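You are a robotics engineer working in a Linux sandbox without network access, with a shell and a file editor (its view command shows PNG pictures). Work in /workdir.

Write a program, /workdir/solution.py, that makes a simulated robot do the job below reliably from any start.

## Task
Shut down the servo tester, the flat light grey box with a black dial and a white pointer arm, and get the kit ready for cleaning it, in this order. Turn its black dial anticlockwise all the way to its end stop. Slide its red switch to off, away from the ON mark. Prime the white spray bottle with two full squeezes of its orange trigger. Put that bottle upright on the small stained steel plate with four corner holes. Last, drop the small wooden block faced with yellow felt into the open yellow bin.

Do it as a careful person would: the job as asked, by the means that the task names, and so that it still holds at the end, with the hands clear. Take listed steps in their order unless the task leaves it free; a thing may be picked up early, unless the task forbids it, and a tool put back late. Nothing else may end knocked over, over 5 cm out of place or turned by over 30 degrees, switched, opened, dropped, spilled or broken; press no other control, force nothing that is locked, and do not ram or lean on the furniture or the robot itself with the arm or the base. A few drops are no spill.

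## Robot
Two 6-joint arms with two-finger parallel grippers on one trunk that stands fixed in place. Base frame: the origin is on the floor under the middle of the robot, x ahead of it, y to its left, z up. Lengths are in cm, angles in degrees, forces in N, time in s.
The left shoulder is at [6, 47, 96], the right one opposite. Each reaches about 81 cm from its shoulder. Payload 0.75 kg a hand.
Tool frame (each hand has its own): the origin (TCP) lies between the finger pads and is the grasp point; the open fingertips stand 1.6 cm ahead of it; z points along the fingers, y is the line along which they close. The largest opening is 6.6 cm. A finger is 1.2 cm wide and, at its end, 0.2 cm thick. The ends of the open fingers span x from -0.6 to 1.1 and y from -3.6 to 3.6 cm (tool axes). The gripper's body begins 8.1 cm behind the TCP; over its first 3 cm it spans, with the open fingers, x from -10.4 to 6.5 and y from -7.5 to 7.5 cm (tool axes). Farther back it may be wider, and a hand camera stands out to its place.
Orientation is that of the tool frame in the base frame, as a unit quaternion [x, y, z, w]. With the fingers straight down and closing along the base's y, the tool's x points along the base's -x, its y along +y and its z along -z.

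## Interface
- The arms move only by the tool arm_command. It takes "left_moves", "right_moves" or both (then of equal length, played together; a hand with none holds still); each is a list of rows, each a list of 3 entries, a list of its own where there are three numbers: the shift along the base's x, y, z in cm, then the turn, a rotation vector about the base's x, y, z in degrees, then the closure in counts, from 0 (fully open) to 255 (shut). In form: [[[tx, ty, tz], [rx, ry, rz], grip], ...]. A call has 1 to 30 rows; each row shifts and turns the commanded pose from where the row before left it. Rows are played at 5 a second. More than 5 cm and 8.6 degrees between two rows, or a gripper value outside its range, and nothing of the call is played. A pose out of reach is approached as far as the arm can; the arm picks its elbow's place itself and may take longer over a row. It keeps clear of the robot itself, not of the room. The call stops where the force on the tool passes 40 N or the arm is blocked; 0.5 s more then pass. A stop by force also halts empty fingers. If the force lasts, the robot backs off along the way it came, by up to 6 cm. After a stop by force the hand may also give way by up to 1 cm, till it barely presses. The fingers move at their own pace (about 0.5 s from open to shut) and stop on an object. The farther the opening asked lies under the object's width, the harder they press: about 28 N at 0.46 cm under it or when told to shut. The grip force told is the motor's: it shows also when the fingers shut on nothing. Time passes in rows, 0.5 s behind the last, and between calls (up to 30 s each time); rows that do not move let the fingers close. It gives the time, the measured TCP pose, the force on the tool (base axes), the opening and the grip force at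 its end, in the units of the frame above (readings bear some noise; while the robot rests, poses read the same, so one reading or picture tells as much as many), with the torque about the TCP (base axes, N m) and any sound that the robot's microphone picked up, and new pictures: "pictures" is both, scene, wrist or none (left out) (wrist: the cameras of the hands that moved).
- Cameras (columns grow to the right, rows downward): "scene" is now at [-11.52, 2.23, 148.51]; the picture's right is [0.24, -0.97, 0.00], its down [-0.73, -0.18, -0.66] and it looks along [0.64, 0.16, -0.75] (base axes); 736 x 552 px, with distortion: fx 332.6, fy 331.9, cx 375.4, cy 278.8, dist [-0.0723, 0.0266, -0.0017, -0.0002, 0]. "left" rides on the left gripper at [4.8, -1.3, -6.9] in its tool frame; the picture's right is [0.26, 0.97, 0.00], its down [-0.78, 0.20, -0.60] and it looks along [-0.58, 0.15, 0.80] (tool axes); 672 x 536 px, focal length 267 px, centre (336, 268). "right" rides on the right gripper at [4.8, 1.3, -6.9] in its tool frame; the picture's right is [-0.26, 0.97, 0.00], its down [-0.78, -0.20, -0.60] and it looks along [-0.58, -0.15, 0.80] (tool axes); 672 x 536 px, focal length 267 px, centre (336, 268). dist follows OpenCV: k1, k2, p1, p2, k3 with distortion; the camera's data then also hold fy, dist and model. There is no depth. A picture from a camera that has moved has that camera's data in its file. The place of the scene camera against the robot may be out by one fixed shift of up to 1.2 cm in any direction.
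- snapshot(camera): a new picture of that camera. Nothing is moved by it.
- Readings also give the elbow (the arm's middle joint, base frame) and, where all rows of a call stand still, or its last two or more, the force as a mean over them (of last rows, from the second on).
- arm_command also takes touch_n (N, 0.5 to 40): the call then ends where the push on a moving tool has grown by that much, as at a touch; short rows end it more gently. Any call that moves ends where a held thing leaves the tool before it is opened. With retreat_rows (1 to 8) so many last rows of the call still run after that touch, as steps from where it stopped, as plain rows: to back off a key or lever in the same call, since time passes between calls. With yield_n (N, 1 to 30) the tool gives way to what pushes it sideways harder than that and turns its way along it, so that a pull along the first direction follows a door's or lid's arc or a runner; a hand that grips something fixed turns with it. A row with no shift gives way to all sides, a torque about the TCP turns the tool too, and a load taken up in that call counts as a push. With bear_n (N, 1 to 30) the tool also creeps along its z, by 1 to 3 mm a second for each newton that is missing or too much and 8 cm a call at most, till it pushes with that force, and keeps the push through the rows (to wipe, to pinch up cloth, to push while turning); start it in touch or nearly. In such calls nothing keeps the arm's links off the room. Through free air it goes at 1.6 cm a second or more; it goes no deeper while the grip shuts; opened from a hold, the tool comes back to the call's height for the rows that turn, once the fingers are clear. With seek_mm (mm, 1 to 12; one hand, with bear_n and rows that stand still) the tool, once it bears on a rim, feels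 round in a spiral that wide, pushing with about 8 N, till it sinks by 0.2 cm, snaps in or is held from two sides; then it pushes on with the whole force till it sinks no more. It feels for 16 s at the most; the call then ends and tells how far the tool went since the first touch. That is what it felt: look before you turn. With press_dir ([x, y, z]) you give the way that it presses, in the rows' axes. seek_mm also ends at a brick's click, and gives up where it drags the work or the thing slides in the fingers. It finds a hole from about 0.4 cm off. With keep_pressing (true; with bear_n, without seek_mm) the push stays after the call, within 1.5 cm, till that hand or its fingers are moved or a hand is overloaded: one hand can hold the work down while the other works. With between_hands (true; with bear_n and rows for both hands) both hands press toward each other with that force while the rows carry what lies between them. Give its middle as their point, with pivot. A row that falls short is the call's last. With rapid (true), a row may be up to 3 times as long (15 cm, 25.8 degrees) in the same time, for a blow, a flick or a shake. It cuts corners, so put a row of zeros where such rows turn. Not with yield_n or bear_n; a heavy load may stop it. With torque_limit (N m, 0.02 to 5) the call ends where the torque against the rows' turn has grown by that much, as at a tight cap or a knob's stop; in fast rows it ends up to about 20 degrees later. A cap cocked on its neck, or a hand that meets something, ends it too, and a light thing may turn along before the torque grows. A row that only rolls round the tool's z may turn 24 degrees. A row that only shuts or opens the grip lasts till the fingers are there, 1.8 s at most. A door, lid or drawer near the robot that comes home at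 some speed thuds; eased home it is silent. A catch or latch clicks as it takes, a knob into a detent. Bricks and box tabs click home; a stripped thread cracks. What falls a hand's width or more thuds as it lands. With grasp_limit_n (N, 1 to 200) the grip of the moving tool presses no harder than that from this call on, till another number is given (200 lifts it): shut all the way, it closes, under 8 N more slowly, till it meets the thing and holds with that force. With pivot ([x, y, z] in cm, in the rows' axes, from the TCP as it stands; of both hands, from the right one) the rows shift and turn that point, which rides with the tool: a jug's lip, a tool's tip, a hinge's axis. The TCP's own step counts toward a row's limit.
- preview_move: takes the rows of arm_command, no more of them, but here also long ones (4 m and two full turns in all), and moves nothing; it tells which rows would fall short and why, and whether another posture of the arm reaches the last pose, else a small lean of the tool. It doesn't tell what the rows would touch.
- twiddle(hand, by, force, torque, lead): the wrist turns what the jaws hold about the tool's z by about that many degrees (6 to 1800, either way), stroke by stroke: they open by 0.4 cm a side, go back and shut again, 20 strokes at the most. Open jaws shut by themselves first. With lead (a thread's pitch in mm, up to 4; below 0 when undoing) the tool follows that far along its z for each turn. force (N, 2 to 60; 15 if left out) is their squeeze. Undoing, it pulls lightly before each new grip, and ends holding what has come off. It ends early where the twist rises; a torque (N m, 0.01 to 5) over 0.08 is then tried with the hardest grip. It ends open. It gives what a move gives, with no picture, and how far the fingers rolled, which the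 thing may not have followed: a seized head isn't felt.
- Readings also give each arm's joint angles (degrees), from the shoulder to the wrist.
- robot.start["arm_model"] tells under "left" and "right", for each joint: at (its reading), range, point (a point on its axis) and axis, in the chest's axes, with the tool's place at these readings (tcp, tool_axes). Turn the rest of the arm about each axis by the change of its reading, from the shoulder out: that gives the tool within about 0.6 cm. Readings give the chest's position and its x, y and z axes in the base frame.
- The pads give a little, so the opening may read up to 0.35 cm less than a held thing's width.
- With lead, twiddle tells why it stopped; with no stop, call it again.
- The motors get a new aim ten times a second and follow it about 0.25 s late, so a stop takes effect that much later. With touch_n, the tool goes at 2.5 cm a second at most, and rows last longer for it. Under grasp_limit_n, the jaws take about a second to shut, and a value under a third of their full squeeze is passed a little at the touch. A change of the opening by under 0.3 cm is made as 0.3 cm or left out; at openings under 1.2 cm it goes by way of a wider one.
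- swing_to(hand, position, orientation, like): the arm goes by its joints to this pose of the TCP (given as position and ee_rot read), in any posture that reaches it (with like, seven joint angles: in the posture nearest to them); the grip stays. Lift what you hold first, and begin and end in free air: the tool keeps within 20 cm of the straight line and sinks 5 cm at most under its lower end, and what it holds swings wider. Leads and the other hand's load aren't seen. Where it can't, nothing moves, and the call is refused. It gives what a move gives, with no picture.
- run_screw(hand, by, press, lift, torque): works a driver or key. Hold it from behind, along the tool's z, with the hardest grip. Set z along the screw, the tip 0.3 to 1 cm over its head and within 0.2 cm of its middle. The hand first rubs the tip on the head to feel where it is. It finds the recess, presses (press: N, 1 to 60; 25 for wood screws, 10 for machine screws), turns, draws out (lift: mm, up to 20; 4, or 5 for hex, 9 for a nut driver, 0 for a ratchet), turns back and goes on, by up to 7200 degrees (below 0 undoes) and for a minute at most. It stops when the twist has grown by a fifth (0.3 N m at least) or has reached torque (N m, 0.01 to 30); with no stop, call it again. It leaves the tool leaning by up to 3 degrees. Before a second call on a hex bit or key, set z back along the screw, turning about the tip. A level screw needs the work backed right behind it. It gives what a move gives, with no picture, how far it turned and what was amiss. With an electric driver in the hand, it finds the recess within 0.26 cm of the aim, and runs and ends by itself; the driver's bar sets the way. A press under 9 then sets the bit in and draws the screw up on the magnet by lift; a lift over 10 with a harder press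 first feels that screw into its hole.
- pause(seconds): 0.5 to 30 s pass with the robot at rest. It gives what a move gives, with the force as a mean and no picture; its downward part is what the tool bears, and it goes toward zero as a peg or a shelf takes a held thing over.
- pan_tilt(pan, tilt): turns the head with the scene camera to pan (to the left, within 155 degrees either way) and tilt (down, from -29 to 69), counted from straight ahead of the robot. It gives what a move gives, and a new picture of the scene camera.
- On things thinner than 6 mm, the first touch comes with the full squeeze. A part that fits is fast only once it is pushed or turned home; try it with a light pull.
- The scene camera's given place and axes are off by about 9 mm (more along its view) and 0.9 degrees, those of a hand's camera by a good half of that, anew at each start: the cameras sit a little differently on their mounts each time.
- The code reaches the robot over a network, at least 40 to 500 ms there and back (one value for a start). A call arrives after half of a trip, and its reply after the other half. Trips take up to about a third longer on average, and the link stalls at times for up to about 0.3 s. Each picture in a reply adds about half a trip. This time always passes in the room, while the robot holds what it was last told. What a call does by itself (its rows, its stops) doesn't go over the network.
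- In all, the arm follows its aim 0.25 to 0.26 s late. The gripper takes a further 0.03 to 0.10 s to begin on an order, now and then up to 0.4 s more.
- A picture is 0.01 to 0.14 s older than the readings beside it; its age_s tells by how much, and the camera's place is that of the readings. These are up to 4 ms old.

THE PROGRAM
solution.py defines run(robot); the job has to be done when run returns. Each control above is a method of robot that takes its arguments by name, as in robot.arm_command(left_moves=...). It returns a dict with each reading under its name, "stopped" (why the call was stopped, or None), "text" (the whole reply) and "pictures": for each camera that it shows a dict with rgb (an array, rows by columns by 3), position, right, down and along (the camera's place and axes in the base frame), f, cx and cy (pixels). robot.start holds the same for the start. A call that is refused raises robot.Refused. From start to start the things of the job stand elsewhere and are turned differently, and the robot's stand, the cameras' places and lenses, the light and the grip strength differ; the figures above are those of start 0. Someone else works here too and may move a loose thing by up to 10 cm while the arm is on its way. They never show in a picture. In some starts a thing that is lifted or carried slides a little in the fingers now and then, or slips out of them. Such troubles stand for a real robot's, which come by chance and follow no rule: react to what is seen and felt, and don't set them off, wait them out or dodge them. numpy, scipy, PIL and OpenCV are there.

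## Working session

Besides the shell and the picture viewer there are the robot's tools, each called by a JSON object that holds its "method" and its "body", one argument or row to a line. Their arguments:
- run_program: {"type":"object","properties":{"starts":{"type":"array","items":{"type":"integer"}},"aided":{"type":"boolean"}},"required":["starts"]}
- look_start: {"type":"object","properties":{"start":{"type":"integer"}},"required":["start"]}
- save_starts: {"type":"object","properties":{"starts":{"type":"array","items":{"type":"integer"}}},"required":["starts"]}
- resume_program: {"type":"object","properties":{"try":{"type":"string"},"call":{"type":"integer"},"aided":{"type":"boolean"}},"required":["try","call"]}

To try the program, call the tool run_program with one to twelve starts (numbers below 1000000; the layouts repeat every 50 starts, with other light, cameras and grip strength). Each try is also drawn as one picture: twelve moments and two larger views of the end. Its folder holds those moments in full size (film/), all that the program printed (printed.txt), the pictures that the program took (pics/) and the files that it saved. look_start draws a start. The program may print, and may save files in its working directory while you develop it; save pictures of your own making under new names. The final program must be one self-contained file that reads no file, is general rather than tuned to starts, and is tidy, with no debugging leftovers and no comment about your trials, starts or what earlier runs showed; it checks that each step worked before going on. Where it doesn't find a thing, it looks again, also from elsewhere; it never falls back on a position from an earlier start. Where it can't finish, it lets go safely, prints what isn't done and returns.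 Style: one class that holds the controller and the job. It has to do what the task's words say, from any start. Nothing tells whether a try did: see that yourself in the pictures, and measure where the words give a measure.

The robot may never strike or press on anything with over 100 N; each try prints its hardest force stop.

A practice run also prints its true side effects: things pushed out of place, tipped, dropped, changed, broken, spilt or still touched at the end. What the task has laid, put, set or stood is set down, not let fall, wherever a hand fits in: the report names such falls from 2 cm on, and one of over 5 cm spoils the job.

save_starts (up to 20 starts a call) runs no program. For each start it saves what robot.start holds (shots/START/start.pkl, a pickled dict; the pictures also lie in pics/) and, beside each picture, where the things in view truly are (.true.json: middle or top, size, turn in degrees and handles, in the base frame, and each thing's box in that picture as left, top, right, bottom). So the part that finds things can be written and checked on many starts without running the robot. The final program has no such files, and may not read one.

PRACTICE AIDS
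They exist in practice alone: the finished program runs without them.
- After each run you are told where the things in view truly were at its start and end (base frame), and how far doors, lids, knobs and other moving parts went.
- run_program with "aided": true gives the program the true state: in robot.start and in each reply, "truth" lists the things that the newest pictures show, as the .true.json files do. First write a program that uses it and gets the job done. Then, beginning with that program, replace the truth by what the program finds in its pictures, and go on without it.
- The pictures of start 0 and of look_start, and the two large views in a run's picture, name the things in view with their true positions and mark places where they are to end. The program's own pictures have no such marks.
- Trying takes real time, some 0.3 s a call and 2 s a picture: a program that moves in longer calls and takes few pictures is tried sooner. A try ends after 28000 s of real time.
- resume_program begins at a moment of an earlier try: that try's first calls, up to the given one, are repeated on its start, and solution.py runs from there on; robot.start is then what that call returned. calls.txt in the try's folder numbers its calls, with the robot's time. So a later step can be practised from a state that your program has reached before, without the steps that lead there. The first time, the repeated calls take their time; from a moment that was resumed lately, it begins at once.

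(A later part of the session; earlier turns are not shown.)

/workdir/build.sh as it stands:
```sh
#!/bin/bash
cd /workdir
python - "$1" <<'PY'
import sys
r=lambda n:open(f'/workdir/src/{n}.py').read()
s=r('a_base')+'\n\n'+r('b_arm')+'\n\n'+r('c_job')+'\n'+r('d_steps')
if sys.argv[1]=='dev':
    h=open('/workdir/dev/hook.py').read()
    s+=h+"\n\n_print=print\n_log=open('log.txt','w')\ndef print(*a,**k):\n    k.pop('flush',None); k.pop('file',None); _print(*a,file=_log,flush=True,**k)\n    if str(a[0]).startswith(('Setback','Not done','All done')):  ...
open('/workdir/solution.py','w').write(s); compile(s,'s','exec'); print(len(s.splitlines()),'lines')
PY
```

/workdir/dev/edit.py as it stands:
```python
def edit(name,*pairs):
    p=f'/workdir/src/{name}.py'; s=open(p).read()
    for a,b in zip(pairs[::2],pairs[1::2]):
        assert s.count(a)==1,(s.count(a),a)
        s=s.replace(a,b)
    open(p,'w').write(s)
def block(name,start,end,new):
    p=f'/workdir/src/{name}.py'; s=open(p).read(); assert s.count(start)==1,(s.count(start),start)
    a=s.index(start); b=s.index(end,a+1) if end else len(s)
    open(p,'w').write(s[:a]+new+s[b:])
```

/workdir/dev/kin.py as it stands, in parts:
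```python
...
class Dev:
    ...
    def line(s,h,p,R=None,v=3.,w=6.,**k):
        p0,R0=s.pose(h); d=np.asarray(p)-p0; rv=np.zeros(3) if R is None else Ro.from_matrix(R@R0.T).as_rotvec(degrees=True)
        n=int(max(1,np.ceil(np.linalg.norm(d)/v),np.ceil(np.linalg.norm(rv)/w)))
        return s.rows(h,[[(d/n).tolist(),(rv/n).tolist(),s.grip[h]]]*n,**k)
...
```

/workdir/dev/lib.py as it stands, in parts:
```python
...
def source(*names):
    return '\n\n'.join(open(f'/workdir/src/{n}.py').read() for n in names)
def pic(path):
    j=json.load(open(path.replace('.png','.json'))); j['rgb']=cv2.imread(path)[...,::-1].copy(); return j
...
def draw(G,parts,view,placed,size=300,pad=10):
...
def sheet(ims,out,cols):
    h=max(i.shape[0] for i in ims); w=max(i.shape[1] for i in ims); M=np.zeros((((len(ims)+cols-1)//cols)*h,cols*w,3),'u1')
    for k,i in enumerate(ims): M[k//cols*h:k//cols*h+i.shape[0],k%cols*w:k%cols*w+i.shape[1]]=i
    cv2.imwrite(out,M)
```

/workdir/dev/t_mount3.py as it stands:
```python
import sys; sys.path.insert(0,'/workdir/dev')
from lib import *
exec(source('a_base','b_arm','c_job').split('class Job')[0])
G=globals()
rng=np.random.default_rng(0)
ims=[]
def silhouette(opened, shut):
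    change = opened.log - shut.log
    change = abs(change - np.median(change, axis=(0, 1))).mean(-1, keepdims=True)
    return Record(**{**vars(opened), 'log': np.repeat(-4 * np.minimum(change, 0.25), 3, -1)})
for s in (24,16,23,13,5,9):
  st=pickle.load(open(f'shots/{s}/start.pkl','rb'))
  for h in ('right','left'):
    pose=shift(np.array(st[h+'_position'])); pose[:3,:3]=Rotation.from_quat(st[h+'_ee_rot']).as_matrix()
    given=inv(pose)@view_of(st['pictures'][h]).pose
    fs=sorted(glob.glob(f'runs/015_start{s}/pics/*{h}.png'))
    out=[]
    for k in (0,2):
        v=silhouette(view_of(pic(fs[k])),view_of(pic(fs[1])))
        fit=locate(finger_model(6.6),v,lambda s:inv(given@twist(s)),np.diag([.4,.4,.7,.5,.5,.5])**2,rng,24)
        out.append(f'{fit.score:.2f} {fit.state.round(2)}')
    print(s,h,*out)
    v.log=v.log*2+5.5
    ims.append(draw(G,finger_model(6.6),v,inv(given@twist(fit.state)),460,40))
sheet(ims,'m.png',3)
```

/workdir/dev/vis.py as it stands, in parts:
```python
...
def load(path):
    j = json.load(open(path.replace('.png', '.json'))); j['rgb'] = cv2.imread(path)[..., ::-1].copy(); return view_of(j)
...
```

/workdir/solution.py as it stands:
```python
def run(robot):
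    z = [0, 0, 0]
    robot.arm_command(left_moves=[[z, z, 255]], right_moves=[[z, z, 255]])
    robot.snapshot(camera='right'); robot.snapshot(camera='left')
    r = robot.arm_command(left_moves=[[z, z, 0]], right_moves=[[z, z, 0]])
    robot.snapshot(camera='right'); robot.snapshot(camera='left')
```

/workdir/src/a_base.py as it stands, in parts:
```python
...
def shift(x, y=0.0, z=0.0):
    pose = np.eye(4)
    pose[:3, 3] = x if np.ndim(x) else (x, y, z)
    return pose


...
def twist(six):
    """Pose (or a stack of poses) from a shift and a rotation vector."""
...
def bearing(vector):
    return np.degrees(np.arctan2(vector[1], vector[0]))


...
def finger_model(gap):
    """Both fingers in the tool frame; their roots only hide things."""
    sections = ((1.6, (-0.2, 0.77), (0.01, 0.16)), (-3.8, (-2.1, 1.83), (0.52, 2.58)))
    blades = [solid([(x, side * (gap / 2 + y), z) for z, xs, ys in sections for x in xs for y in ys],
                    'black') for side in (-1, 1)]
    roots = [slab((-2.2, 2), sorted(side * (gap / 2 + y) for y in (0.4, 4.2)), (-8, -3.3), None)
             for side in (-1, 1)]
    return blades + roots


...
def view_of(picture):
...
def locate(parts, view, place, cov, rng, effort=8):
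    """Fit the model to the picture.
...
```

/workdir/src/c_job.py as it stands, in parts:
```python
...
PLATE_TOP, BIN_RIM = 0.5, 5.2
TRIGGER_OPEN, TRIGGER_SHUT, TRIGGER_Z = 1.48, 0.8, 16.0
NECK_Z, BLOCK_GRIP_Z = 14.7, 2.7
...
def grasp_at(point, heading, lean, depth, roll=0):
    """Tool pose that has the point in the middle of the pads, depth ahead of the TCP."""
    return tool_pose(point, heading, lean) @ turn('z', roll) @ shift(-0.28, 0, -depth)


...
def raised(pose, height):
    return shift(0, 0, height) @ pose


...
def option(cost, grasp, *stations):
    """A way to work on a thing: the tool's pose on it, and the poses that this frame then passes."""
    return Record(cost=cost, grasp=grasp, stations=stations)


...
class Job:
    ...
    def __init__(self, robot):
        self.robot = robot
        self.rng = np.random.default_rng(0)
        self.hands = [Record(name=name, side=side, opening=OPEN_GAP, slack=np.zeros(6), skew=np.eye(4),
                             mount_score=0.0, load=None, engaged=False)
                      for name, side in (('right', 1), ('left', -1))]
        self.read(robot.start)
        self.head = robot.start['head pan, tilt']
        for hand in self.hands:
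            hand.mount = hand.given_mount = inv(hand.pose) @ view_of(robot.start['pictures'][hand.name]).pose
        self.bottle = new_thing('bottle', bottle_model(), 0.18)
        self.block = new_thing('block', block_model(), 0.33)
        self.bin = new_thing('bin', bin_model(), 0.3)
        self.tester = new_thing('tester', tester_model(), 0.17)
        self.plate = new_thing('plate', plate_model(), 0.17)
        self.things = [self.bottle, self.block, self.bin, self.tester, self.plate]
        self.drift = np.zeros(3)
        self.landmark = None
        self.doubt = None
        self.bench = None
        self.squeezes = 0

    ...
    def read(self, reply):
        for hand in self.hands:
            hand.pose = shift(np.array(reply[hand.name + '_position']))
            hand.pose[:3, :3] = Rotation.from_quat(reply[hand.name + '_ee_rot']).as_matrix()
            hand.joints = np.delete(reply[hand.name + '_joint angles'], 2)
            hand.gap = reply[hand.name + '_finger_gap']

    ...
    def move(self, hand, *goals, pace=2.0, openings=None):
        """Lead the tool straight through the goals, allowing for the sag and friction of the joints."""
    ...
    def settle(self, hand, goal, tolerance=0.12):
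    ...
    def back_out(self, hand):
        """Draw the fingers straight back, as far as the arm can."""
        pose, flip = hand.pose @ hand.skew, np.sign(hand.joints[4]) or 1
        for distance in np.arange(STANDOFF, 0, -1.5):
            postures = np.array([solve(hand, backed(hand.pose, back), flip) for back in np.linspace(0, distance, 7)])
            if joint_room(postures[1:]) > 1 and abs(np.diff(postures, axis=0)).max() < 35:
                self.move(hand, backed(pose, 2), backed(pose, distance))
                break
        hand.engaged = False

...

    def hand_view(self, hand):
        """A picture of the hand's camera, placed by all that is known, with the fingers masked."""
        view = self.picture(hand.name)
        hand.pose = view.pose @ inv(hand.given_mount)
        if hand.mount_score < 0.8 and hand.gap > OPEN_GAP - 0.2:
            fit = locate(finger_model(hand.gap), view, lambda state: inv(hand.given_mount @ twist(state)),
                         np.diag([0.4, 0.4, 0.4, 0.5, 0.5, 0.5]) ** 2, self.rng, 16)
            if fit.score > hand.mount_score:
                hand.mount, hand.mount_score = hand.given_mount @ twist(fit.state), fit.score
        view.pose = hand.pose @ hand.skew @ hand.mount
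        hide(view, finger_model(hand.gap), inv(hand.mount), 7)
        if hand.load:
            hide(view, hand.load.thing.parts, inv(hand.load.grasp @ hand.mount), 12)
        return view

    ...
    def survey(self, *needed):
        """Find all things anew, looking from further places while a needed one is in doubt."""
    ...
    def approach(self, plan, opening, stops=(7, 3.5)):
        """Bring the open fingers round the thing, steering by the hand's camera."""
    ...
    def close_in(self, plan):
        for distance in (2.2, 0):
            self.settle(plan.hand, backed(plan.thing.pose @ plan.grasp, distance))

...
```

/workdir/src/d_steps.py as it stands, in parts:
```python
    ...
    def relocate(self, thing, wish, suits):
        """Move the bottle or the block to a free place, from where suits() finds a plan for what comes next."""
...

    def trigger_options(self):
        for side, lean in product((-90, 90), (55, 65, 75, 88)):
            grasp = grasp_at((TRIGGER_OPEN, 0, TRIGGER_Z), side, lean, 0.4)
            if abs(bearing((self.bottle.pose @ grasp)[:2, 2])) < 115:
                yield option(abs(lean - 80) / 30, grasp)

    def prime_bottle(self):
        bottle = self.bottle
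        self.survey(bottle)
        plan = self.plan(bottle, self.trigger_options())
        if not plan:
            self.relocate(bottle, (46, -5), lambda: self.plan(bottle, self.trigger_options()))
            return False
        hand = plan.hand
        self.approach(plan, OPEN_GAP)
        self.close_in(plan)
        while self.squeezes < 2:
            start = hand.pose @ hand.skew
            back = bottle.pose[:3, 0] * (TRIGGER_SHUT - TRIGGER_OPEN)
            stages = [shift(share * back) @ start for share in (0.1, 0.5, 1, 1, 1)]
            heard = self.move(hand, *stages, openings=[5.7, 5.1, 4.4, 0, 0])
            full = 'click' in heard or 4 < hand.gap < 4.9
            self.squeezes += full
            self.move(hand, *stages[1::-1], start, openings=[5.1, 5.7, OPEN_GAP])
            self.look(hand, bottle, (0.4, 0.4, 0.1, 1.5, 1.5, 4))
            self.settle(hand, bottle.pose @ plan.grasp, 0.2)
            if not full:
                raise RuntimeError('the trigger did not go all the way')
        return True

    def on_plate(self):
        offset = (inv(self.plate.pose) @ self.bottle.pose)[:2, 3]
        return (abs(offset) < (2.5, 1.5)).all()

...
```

View /workdir/m.png

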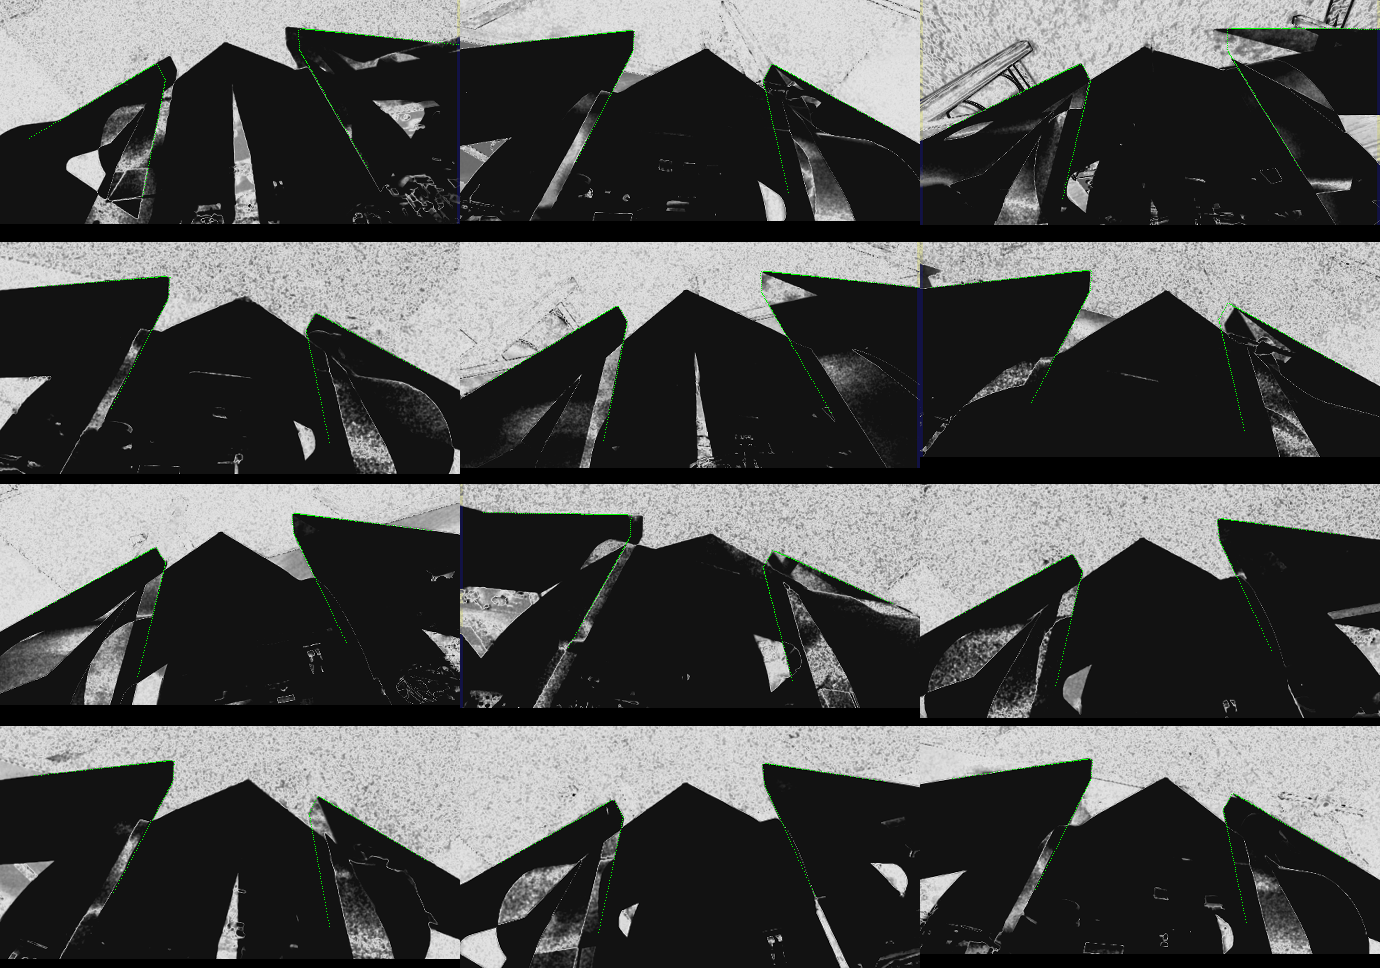

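```bash
cd /workdir; python3 - <<'EOF'
s=open('dev/t_mount3.py').read()
s=s.replace("ims=[]","ims=[]\nU=sorted(finger_model(6.6)+finger_model(0.0),key=lambda p:p.material is None)")
s=s.replace("locate(finger_model(6.6)","locate(U").replace("draw(G,finger_model(6.6)","draw(G,U")
open('dev/t_mount3.py','w').write(s)
EOF
rm -f m.png; OMP_NUM_THREADS=1 python3 dev/t_mount3.py
```

```text
24 right 0.68 [-0.35  0.25 -0.54 -0.12 -0.05 -0.08] 0.69 [-0.35  0.26 -0.57 -0.13 -0.05 -0.1 ]
24 left 0.77 [-0.29  0.05  0.46 -0.11  0.05 -0.04] 0.78 [-0.29  0.05  0.46 -0.12  0.05 -0.05]
16 right 0.80 [ 0.17  0.33  1.   -0.02 -0.05  0.16] 0.80 [ 0.18  0.33  0.97 -0.01 -0.05  0.17]
16 left 0.75 [-0.27  0.2  -0.16 -0.1  -0.01 -0.11] 0.73 [-0.27  0.19 -0.17 -0.11 -0.02 -0.1 ]
23 right 0.68 [-0.2  -0.29  0.99 -0.29 -0.23  0.23] 0.69 [-0.2  -0.29  0.99 -0.28 -0.23  0.22]
23 left 0.76 [-0.22 -0.37  1.76  0.1   0.18 -0.2 ] 0.73 [-0.32 -0.27  1.39  0.04  0.23 -0.49]
13 right 0.78 [ 0.69 -0.17  0.52 -0.06 -0.02  0.34] 0.78 [ 0.68 -0.17  0.52 -0.06 -0.01  0.35]
13 left 0.80 [-0.47  0.66  0.97 -0.25 -0.1  -0.03] 0.79 [-0.47  0.66  0.96 -0.24 -0.11 -0.03]
5 right 0.78 [ 0.55  0.02 -0.28  0.08  0.13  0.03] 0.78 [ 0.56  0.02 -0.29  0.07  0.12  0.04]
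5 left 0.78 [ 0.05 -0.08 -0.05  0.1   0.    0.01] 0.78 [ 0.05 -0.08 -0.08  0.1  -0.01  0.01]
9 right 0.79 [ 0.39  0.07 -0.95 -0.08  0.19 -0.26] 0.80 [ 0.39  0.08 -0.96 -0.07  0.19 -0.26]
9 left 0.71 [-0.22 -0.01 -0.02 -0.13  0.   -0.25] 0.71 [-0.22 -0.01 -0.02 -0.13  0.   -0.24]
```

View /workdir/m.png

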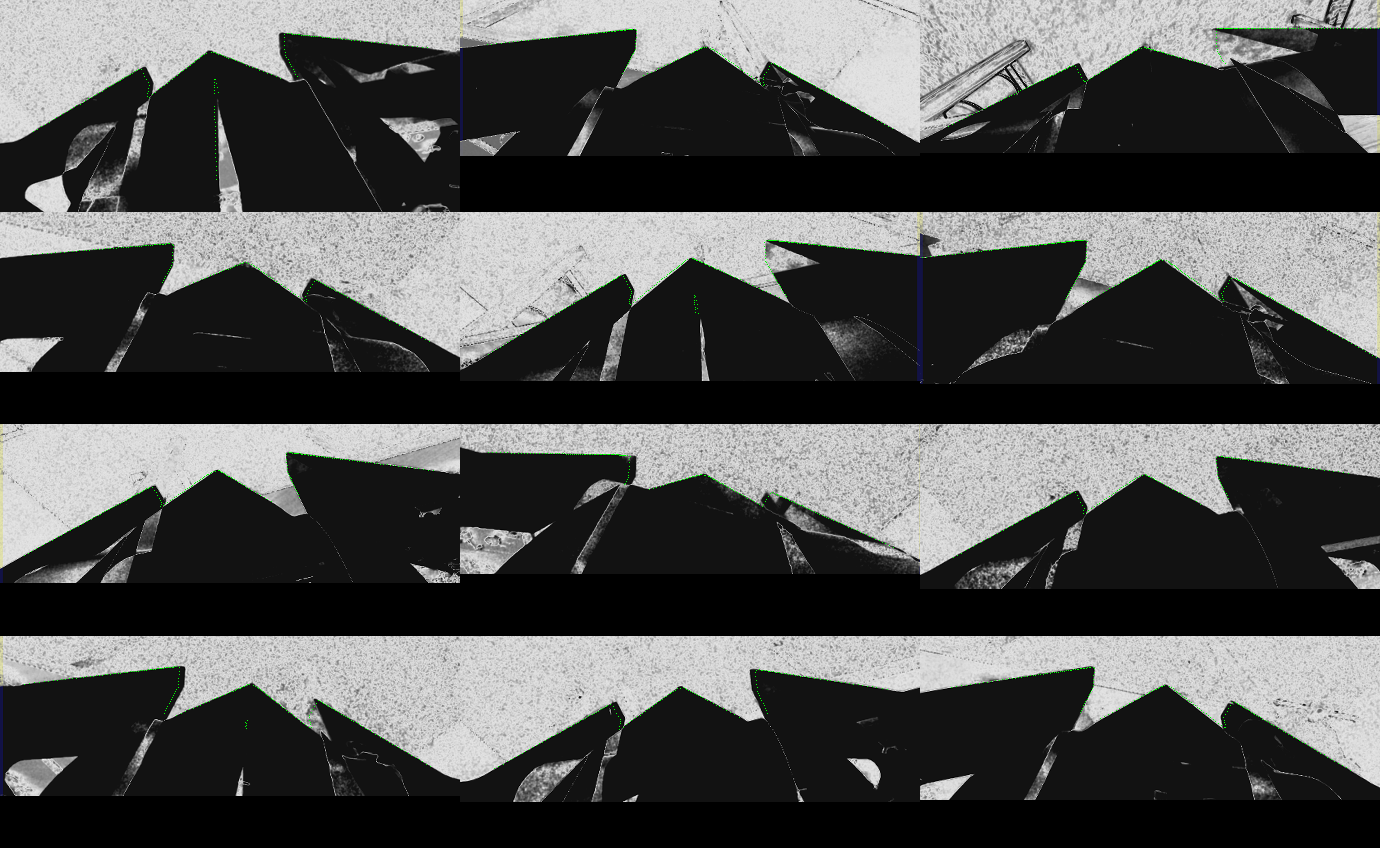

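```bash
cd /workdir; cat > dev/t_mount4.py <<'EOF'
import sys; sys.path.insert(0,'/workdir/dev')
from lib import *
exec(source('a_base','b_arm','c_job').split('class Job')[0])
G=globals()
rng=np.random.default_rng(0)
ims=[]
for s in (24,23,13,9):
  st=pickle.load(open(f'shots/{s}/start.pkl','rb'))
  for h in ('right','left'):
    pose=shift(np.array(st[h+'_position'])); pose[:3,:3]=Rotation.from_quat(st[h+'_ee_rot']).as_matrix()
    given=inv(pose)@view_of(st['pictures'][h]).pose
    fs=sorted(glob.glob(f'runs/015_start{s}/pics/*{h}.png'))
    v=view_of(pic(fs[2])); w=view_of(pic(fs[1]))
    z={(24,'right'):-1.2}.get((s,h),0)
    g=given@shift(0,0,z)
    fit=locate(finger_model(6.6),v,lambda s:inv(g@twist(s)),np.diag([.4,.4,.4,.5,.5,.5])**2,rng,24)
    m=g@twist(fit.state); out=[]
    for side in (0,1):
        f=locate(finger_model(0)[side:side+1]+finger_model(0)[2:],w,lambda s:inv(m)@twist(s),np.diag([.05,.1,.4,1.5,.1,.1])**2,rng,8)
        out.append(f'{f.score:.2f} {f.state.round(2)}')
    print(s,h,f'{fit.score:.2f}',(fit.state+[0,0,z,0,0,0]).round(1),*out)
    if h=='right': ims+= [draw(G,finger_model(6.6),v,inv(m),460,40),draw(G,finger_model(0),w,inv(m),460,40)]
sheet(ims[:6],'m.png',2)
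EOF
rm -f m.png; OMP_NUM_THREADS=1 python3 dev/t_mount4.py
```

```text
24 right 0.69 [-0.3  0.4 -1.2 -0.1 -0.2  0. ] 0.50 [-0.   -0.04 -0.18  0.18 -0.    0.  ] 0.54 [-0.   -0.01 -0.13 -0.03  0.    0.  ]
24 left 0.80 [-0.2  0.1  0.2 -0.2  0.   0.2] 0.52 [-0.    0.02 -0.17  0.44  0.   -0.  ] 0.52 [-0.   -0.01 -0.12  0.2  -0.   -0.  ]
23 right 0.75 [-0.3 -0.2  0.8 -0.2 -0.1  0. ] 0.63 [-0.   -0.06 -0.23  0.23  0.    0.  ] 0.58 [-0.   -0.01 -0.14 -0.38  0.    0.  ]
23 left 0.64 [ 0.   0.   0.6  0.2 -0.3  0.4] 0.50 [-0.01  0.06 -0.58  0.37  0.    0.  ] 0.46 [-0.   -0.   -0.05 -0.12  0.    0.  ]
13 right 0.89 [ 0.6 -0.1  0.3 -0.1  0.1  0.2] 0.64 [-0.01  0.01 -0.12 -0.23 -0.    0.  ] 0.55 [-0.   -0.02 -0.18 -0.18  0.   -0.  ]
13 left 0.62 [-0.5  0.9  0.3 -0.3 -0.2 -0.1] 0.40 [-0.    0.01 -0.12  0.07  0.   -0.  ] 0.34 [-0.   -0.   -0.08 -0.16  0.    0.  ]
9 right 0.73 [ 0.2  0.1 -0.9 -0.2  0.3 -0.9] 0.62 [ 0.01 -0.02  0.22  0.58  0.   -0.  ] 0.54 [-0.   -0.02 -0.19  0.42 -0.   -0.  ]
9 left 0.81 [-0.1  0.  -0.2 -0.3 -0.1  0. ] 0.55 [-0.    0.02 -0.17  0.39  0.   -0.  ] 0.61 [-0.   -0.01 -0.13 -0.16  0.    0.  ]
```

View /workdir/m.png

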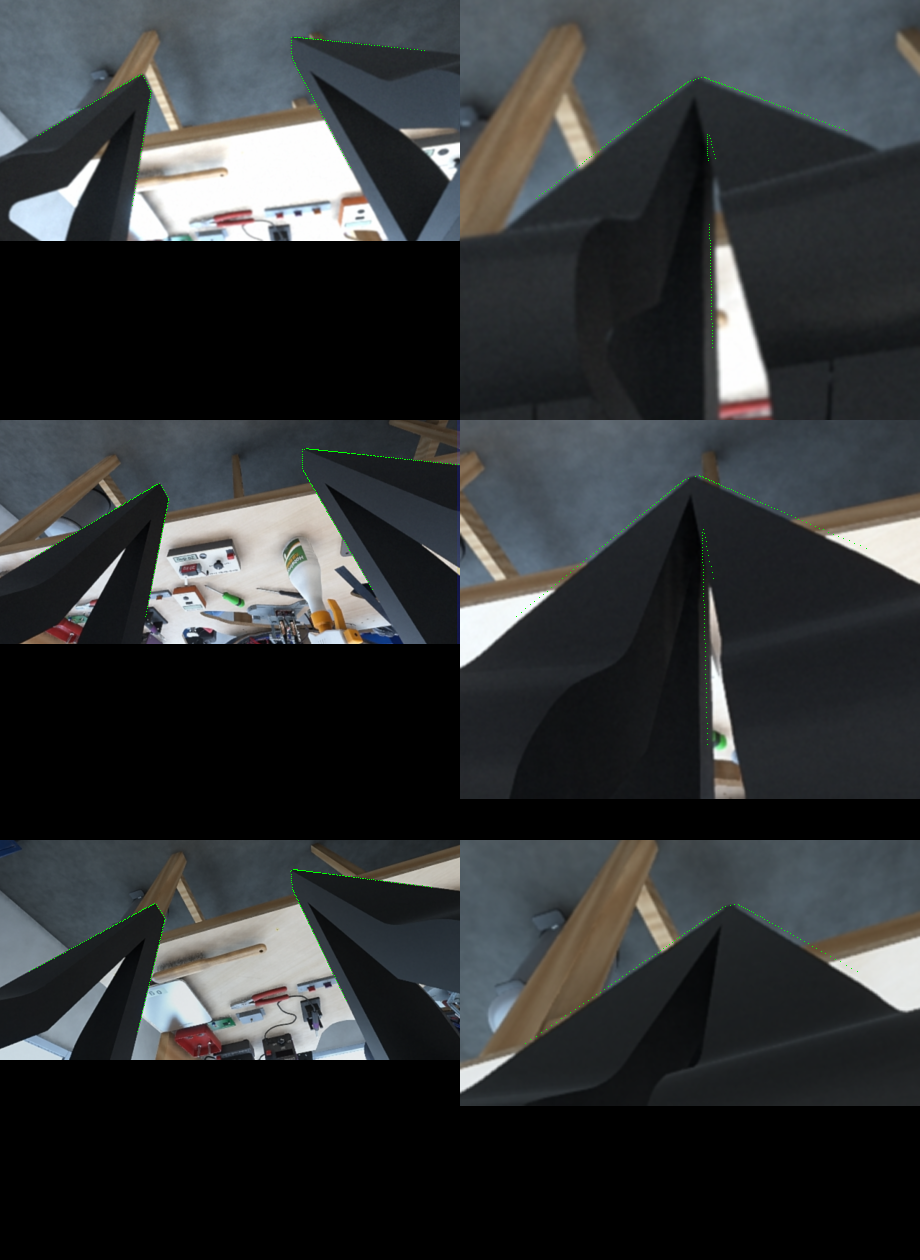

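```bash
cd /workdir; cat > dev/t_mount5.py <<'EOF'
import sys; sys.path.insert(0,'/workdir/dev')
from lib import *
exec(source('a_base','b_arm','c_job').split('class Job')[0])
G=globals()
rng=np.random.default_rng(0)
F=finger_model(6.6)
for p in F[:2]: p.material='finger'
def cands(v,given):
    out=[]
    for z in (-1.3,-.45,.45,1.3):
        g=given@shift(0,0,z)
        f=locate(F,v,lambda s:inv(g@twist(s)),np.diag([.4,.4,.3,.5,.5,.5])**2,rng,8)
        out.append((f.score,f.state+[0,0,z,0,0,0]))
    out.sort(key=lambda o:-o[0]); b=out[0]
    other=max([o[0] for o in out if abs(o[1][2]-b[1][2])>.4]+[0])
    return f'{b[0]:.2f}/{other:.2f} z{b[1][2]:+.2f}'
for s in range(30):
  st=pickle.load(open(f'shots/{s}/start.pkl','rb')); line=[]
  for h in ('right','left'):
    pose=shift(np.array(st[h+'_position'])); pose[:3,:3]=Rotation.from_quat(st[h+'_ee_rot']).as_matrix()
    v=view_of(st['pictures'][h]); given=inv(pose)@v.pose
    line.append(h[0]+' '+cands(v,given))
    for r in ('012','011'):
        fs=sorted(glob.glob(f'runs/{r}_start{s}/pics/*{h}.png'))
        for f in fs[1:2]+fs[4:6]: line.append('('+cands(view_of(pic(f)),given)+')')
  print(s,*line)
EOF
time OMP_NUM_THREADS=1 python3 dev/t_mount5.py
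```

```text
0 r 0.97/0.81 z-0.34 (0.96/0.82 z-0.34) (0.90/0.66 z-0.40) (0.96/0.83 z-0.40) l 0.95/0.79 z-0.14 (0.78/0.74 z-0.20) (0.83/0.77 z-0.17) (0.84/0.73 z-0.19)
1 r 0.90/0.77 z-0.38 (0.81/0.74 z-0.42) (0.57/0.56 z-0.39) (0.75/0.48 z-0.40) l 0.95/0.64 z+1.31 (0.88/0.66 z+1.28) (0.88/0.64 z+1.28) (0.87/0.67 z+1.28)
2 r 0.91/0.69 z+0.12 (0.87/0.65 z+0.10) (0.84/0.46 z+0.12) (0.84/0.66 z+0.11) l 0.91/0.74 z-0.98 (0.89/0.75 z-0.94) (0.83/0.72 z-1.00) (0.88/0.75 z-0.94)
3 r 0.97/0.79 z-0.17 l 0.97/0.64 z+0.26
4 r 0.93/0.74 z-0.84 l 0.95/0.60 z+0.70
5 r 0.82/0.72 z-0.46 (0.86/0.73 z-0.48) (0.84/0.71 z-0.46) (0.85/0.74 z-0.47) l 0.77/0.72 z-0.61 (0.87/0.78 z-0.59) (0.88/0.78 z-0.59) (0.87/0.78 z-0.59)
6 r 0.88/0.55 z+0.28 l 0.95/0.78 z+0.24
7 r 0.96/0.82 z-1.33 l 0.98/0.75 z-0.88
8 r 0.94/0.74 z-0.07 l 0.97/0.67 z+0.16
9 r 0.91/0.75 z-1.63 l 0.90/0.73 z-0.20
10 r 0.94/0.79 z-0.26 l 0.81/0.65 z-0.08
11 r 0.97/0.82 z-1.31 l 0.94/0.80 z+0.36
12 r 0.97/0.66 z+0.59 l 0.95/0.82 z-0.04
13 r 0.91/0.81 z+0.28 l 0.71/0.65 z+0.32
14 r 0.94/0.81 z-0.31 l 0.94/0.79 z+0.09
15 r 0.94/0.55 z+0.33 l 0.93/0.77 z-0.58
16 r 0.70/0.67 z+0.47 l 0.90/0.76 z-0.39
17 r 0.88/0.78 z-0.37 l 0.93/0.83 z-0.39
18 r 0.97/0.85 z-0.77 l 0.97/0.67 z+0.25
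19 r 0.85/0.58 z+0.72 l 0.91/0.78 z-0.08
20 r 0.95/0.56 z+0.29 l 0.97/0.65 z+0.07
21 r 0.97/0.74 z+0.30 l 0.95/0.63 z-0.41
22 r 0.89/0.74 z-1.24 l 0.90/0.67 z-0.56
23 r 0.79/0.46 z+0.84 l 0.87/0.61 z+1.18
24 r 0.76/0.67 z-1.14 (0.83/0.76 z-1.18) (0.83/0.76 z-1.17) (0.83/0.76 z-1.17) l 0.90/0.79 z+0.19
25 r 0.82/0.68 z-0.45 l 0.90/0.73 z-1.00
26 r 0.96/0.89 z-0.49 l 0.97/0.73 z+0.27
27 r 0.94/0.53 z+0.77 l 0.95/0.83 z-0.24
28 r 0.93/0.85 z-0.53 l 0.97/0.67 z+0.90
29 r 0.91/0.79 z+0.13 l 0.92/0.79 z-0.61
real	0m21.794s
user	0m22.748s
sys	0m0.780s
```

```bash
cd /workdir; python3 - <<'EOF'
import sys; sys.path.insert(0,'dev')
from edit import *
edit('a_base',"'black') for side in (-1, 1)]\n    roots","'finger') for side in (-1, 1)]\n    roots")
edit('c_job',
"""            hand.mount = hand.given_mount = inv(hand.pose) @ view_of(robot.start['pictures'][hand.name]).pose
""","""            view = view_of(robot.start['pictures'][hand.name])
            hand.mount = hand.given_mount = inv(hand.pose) @ view.pose
            self.calibrate(hand, view)
""",
"""    def hand_view(self, hand):""","""    def calibrate(self, hand, view):
        \"\"\"Learn from the open fingers' outline how the camera truly sits on the hand.\"\"\"
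        for depth in (-1.3, -0.45, 0.45, 1.3):
            seed = hand.given_mount @ shift(0, 0, depth)
            fit = locate(finger_model(hand.gap), view, lambda state: inv(seed @ twist(state)),
                         np.diag([0.4, 0.4, 0.3, 0.5, 0.5, 0.5]) ** 2, self.rng)
            if fit.score > hand.mount_score:
                hand.mount, hand.mount_score = seed @ twist(fit.state), fit.score

    def hand_view(self, hand):""",
"""        if hand.mount_score < 0.8 and hand.gap > OPEN_GAP - 0.2:
            fit = locate(finger_model(hand.gap), view, lambda state: inv(hand.given_mount @ twist(state)),
                         np.diag([0.4, 0.4, 0.4, 0.5, 0.5, 0.5]) ** 2, self.rng, 16)
            if fit.score > hand.mount_score:
                hand.mount, hand.mount_score = hand.given_mount @ twist(fit.state), fit.score
""","""        if hand.mount_score < 0.87 and hand.gap > OPEN_GAP - 0.2:
            self.calibrate(hand, view)
""",
"load=None, engaged=False)","load=None, engaged=False, way_out=[])",
"""        \"\"\"Draw the fingers straight back, as far as the arm can.\"\"\"
""","""        \"\"\"Free the fingers from the work and draw them straight back, as far as the arm can.\"\"\"
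        while hand.way_out:
            self.settle(hand, hand.way_out.pop(0), 0.25)
""",
"TRIGGER_OPEN, TRIGGER_SHUT, TRIGGER_Z = 1.48, 0.8, 16.0","TRIGGER_OPEN, TRIGGER_SHUT, TRIGGER_TOP = 1.48, 0.8, 16.75",
)
block('d_steps',"    def trigger_options(self):","    def on_plate(self):",'''    def trigger_options(self):
        """Ways to span neck and trigger from the side, with the fingers' upper edges at TRIGGER_TOP."""
        for side, lean in product((-90, 90), (55, 65, 75, 88)):
            edge = (1 + 0.6 * np.cos(np.radians(lean))) / np.sin(np.radians(lean))
            grasp = grasp_at((TRIGGER_OPEN, 0, TRIGGER_TOP - edge), side, lean, 0.4)
            if abs(bearing((self.bottle.pose @ grasp)[:2, 2])) < 115:
                yield option(abs(lean - 85) / 25, grasp)

    def prime_bottle(self):
        bottle = self.bottle
        self.survey(bottle)
        plan = self.plan(bottle, self.trigger_options())
        if not plan:
            self.relocate(bottle, (46, -5), lambda: self.plan(bottle, self.trigger_options()))
            return False
        hand = plan.hand
        self.approach(plan, OPEN_GAP)
        start, forward = bottle.pose @ plan.grasp, bottle.pose[:3, 0]
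        self.close_in(plan)
        # The open fingers barely clear neck and trigger and could drag the bottle, so they leave below the trigger.
        hand.way_out = [raised(start, -1.4), shift(-1.2 * forward) @ raised(start, -1.6)]
        stages = [shift(share * (TRIGGER_SHUT - TRIGGER_OPEN) * forward) @ start for share in (0.1, 0.5, 1, 1, 1)]
        while self.squeezes < 2:
            heard = self.move(hand, *stages, openings=[5.7, 5.1, 4.4, 0, 0])
            full = 'click' in heard or 4 < hand.gap < 4.9
            self.squeezes += full
            self.move(hand, *stages[1::-1], start, openings=[5.1, 5.7, OPEN_GAP])
            if not full:
                raise RuntimeError('the trigger did not go all the way')
            self.settle(hand, start, 0.2)
        return True

''')
EOF
./build.sh dev
```

```text
1351 lines
```

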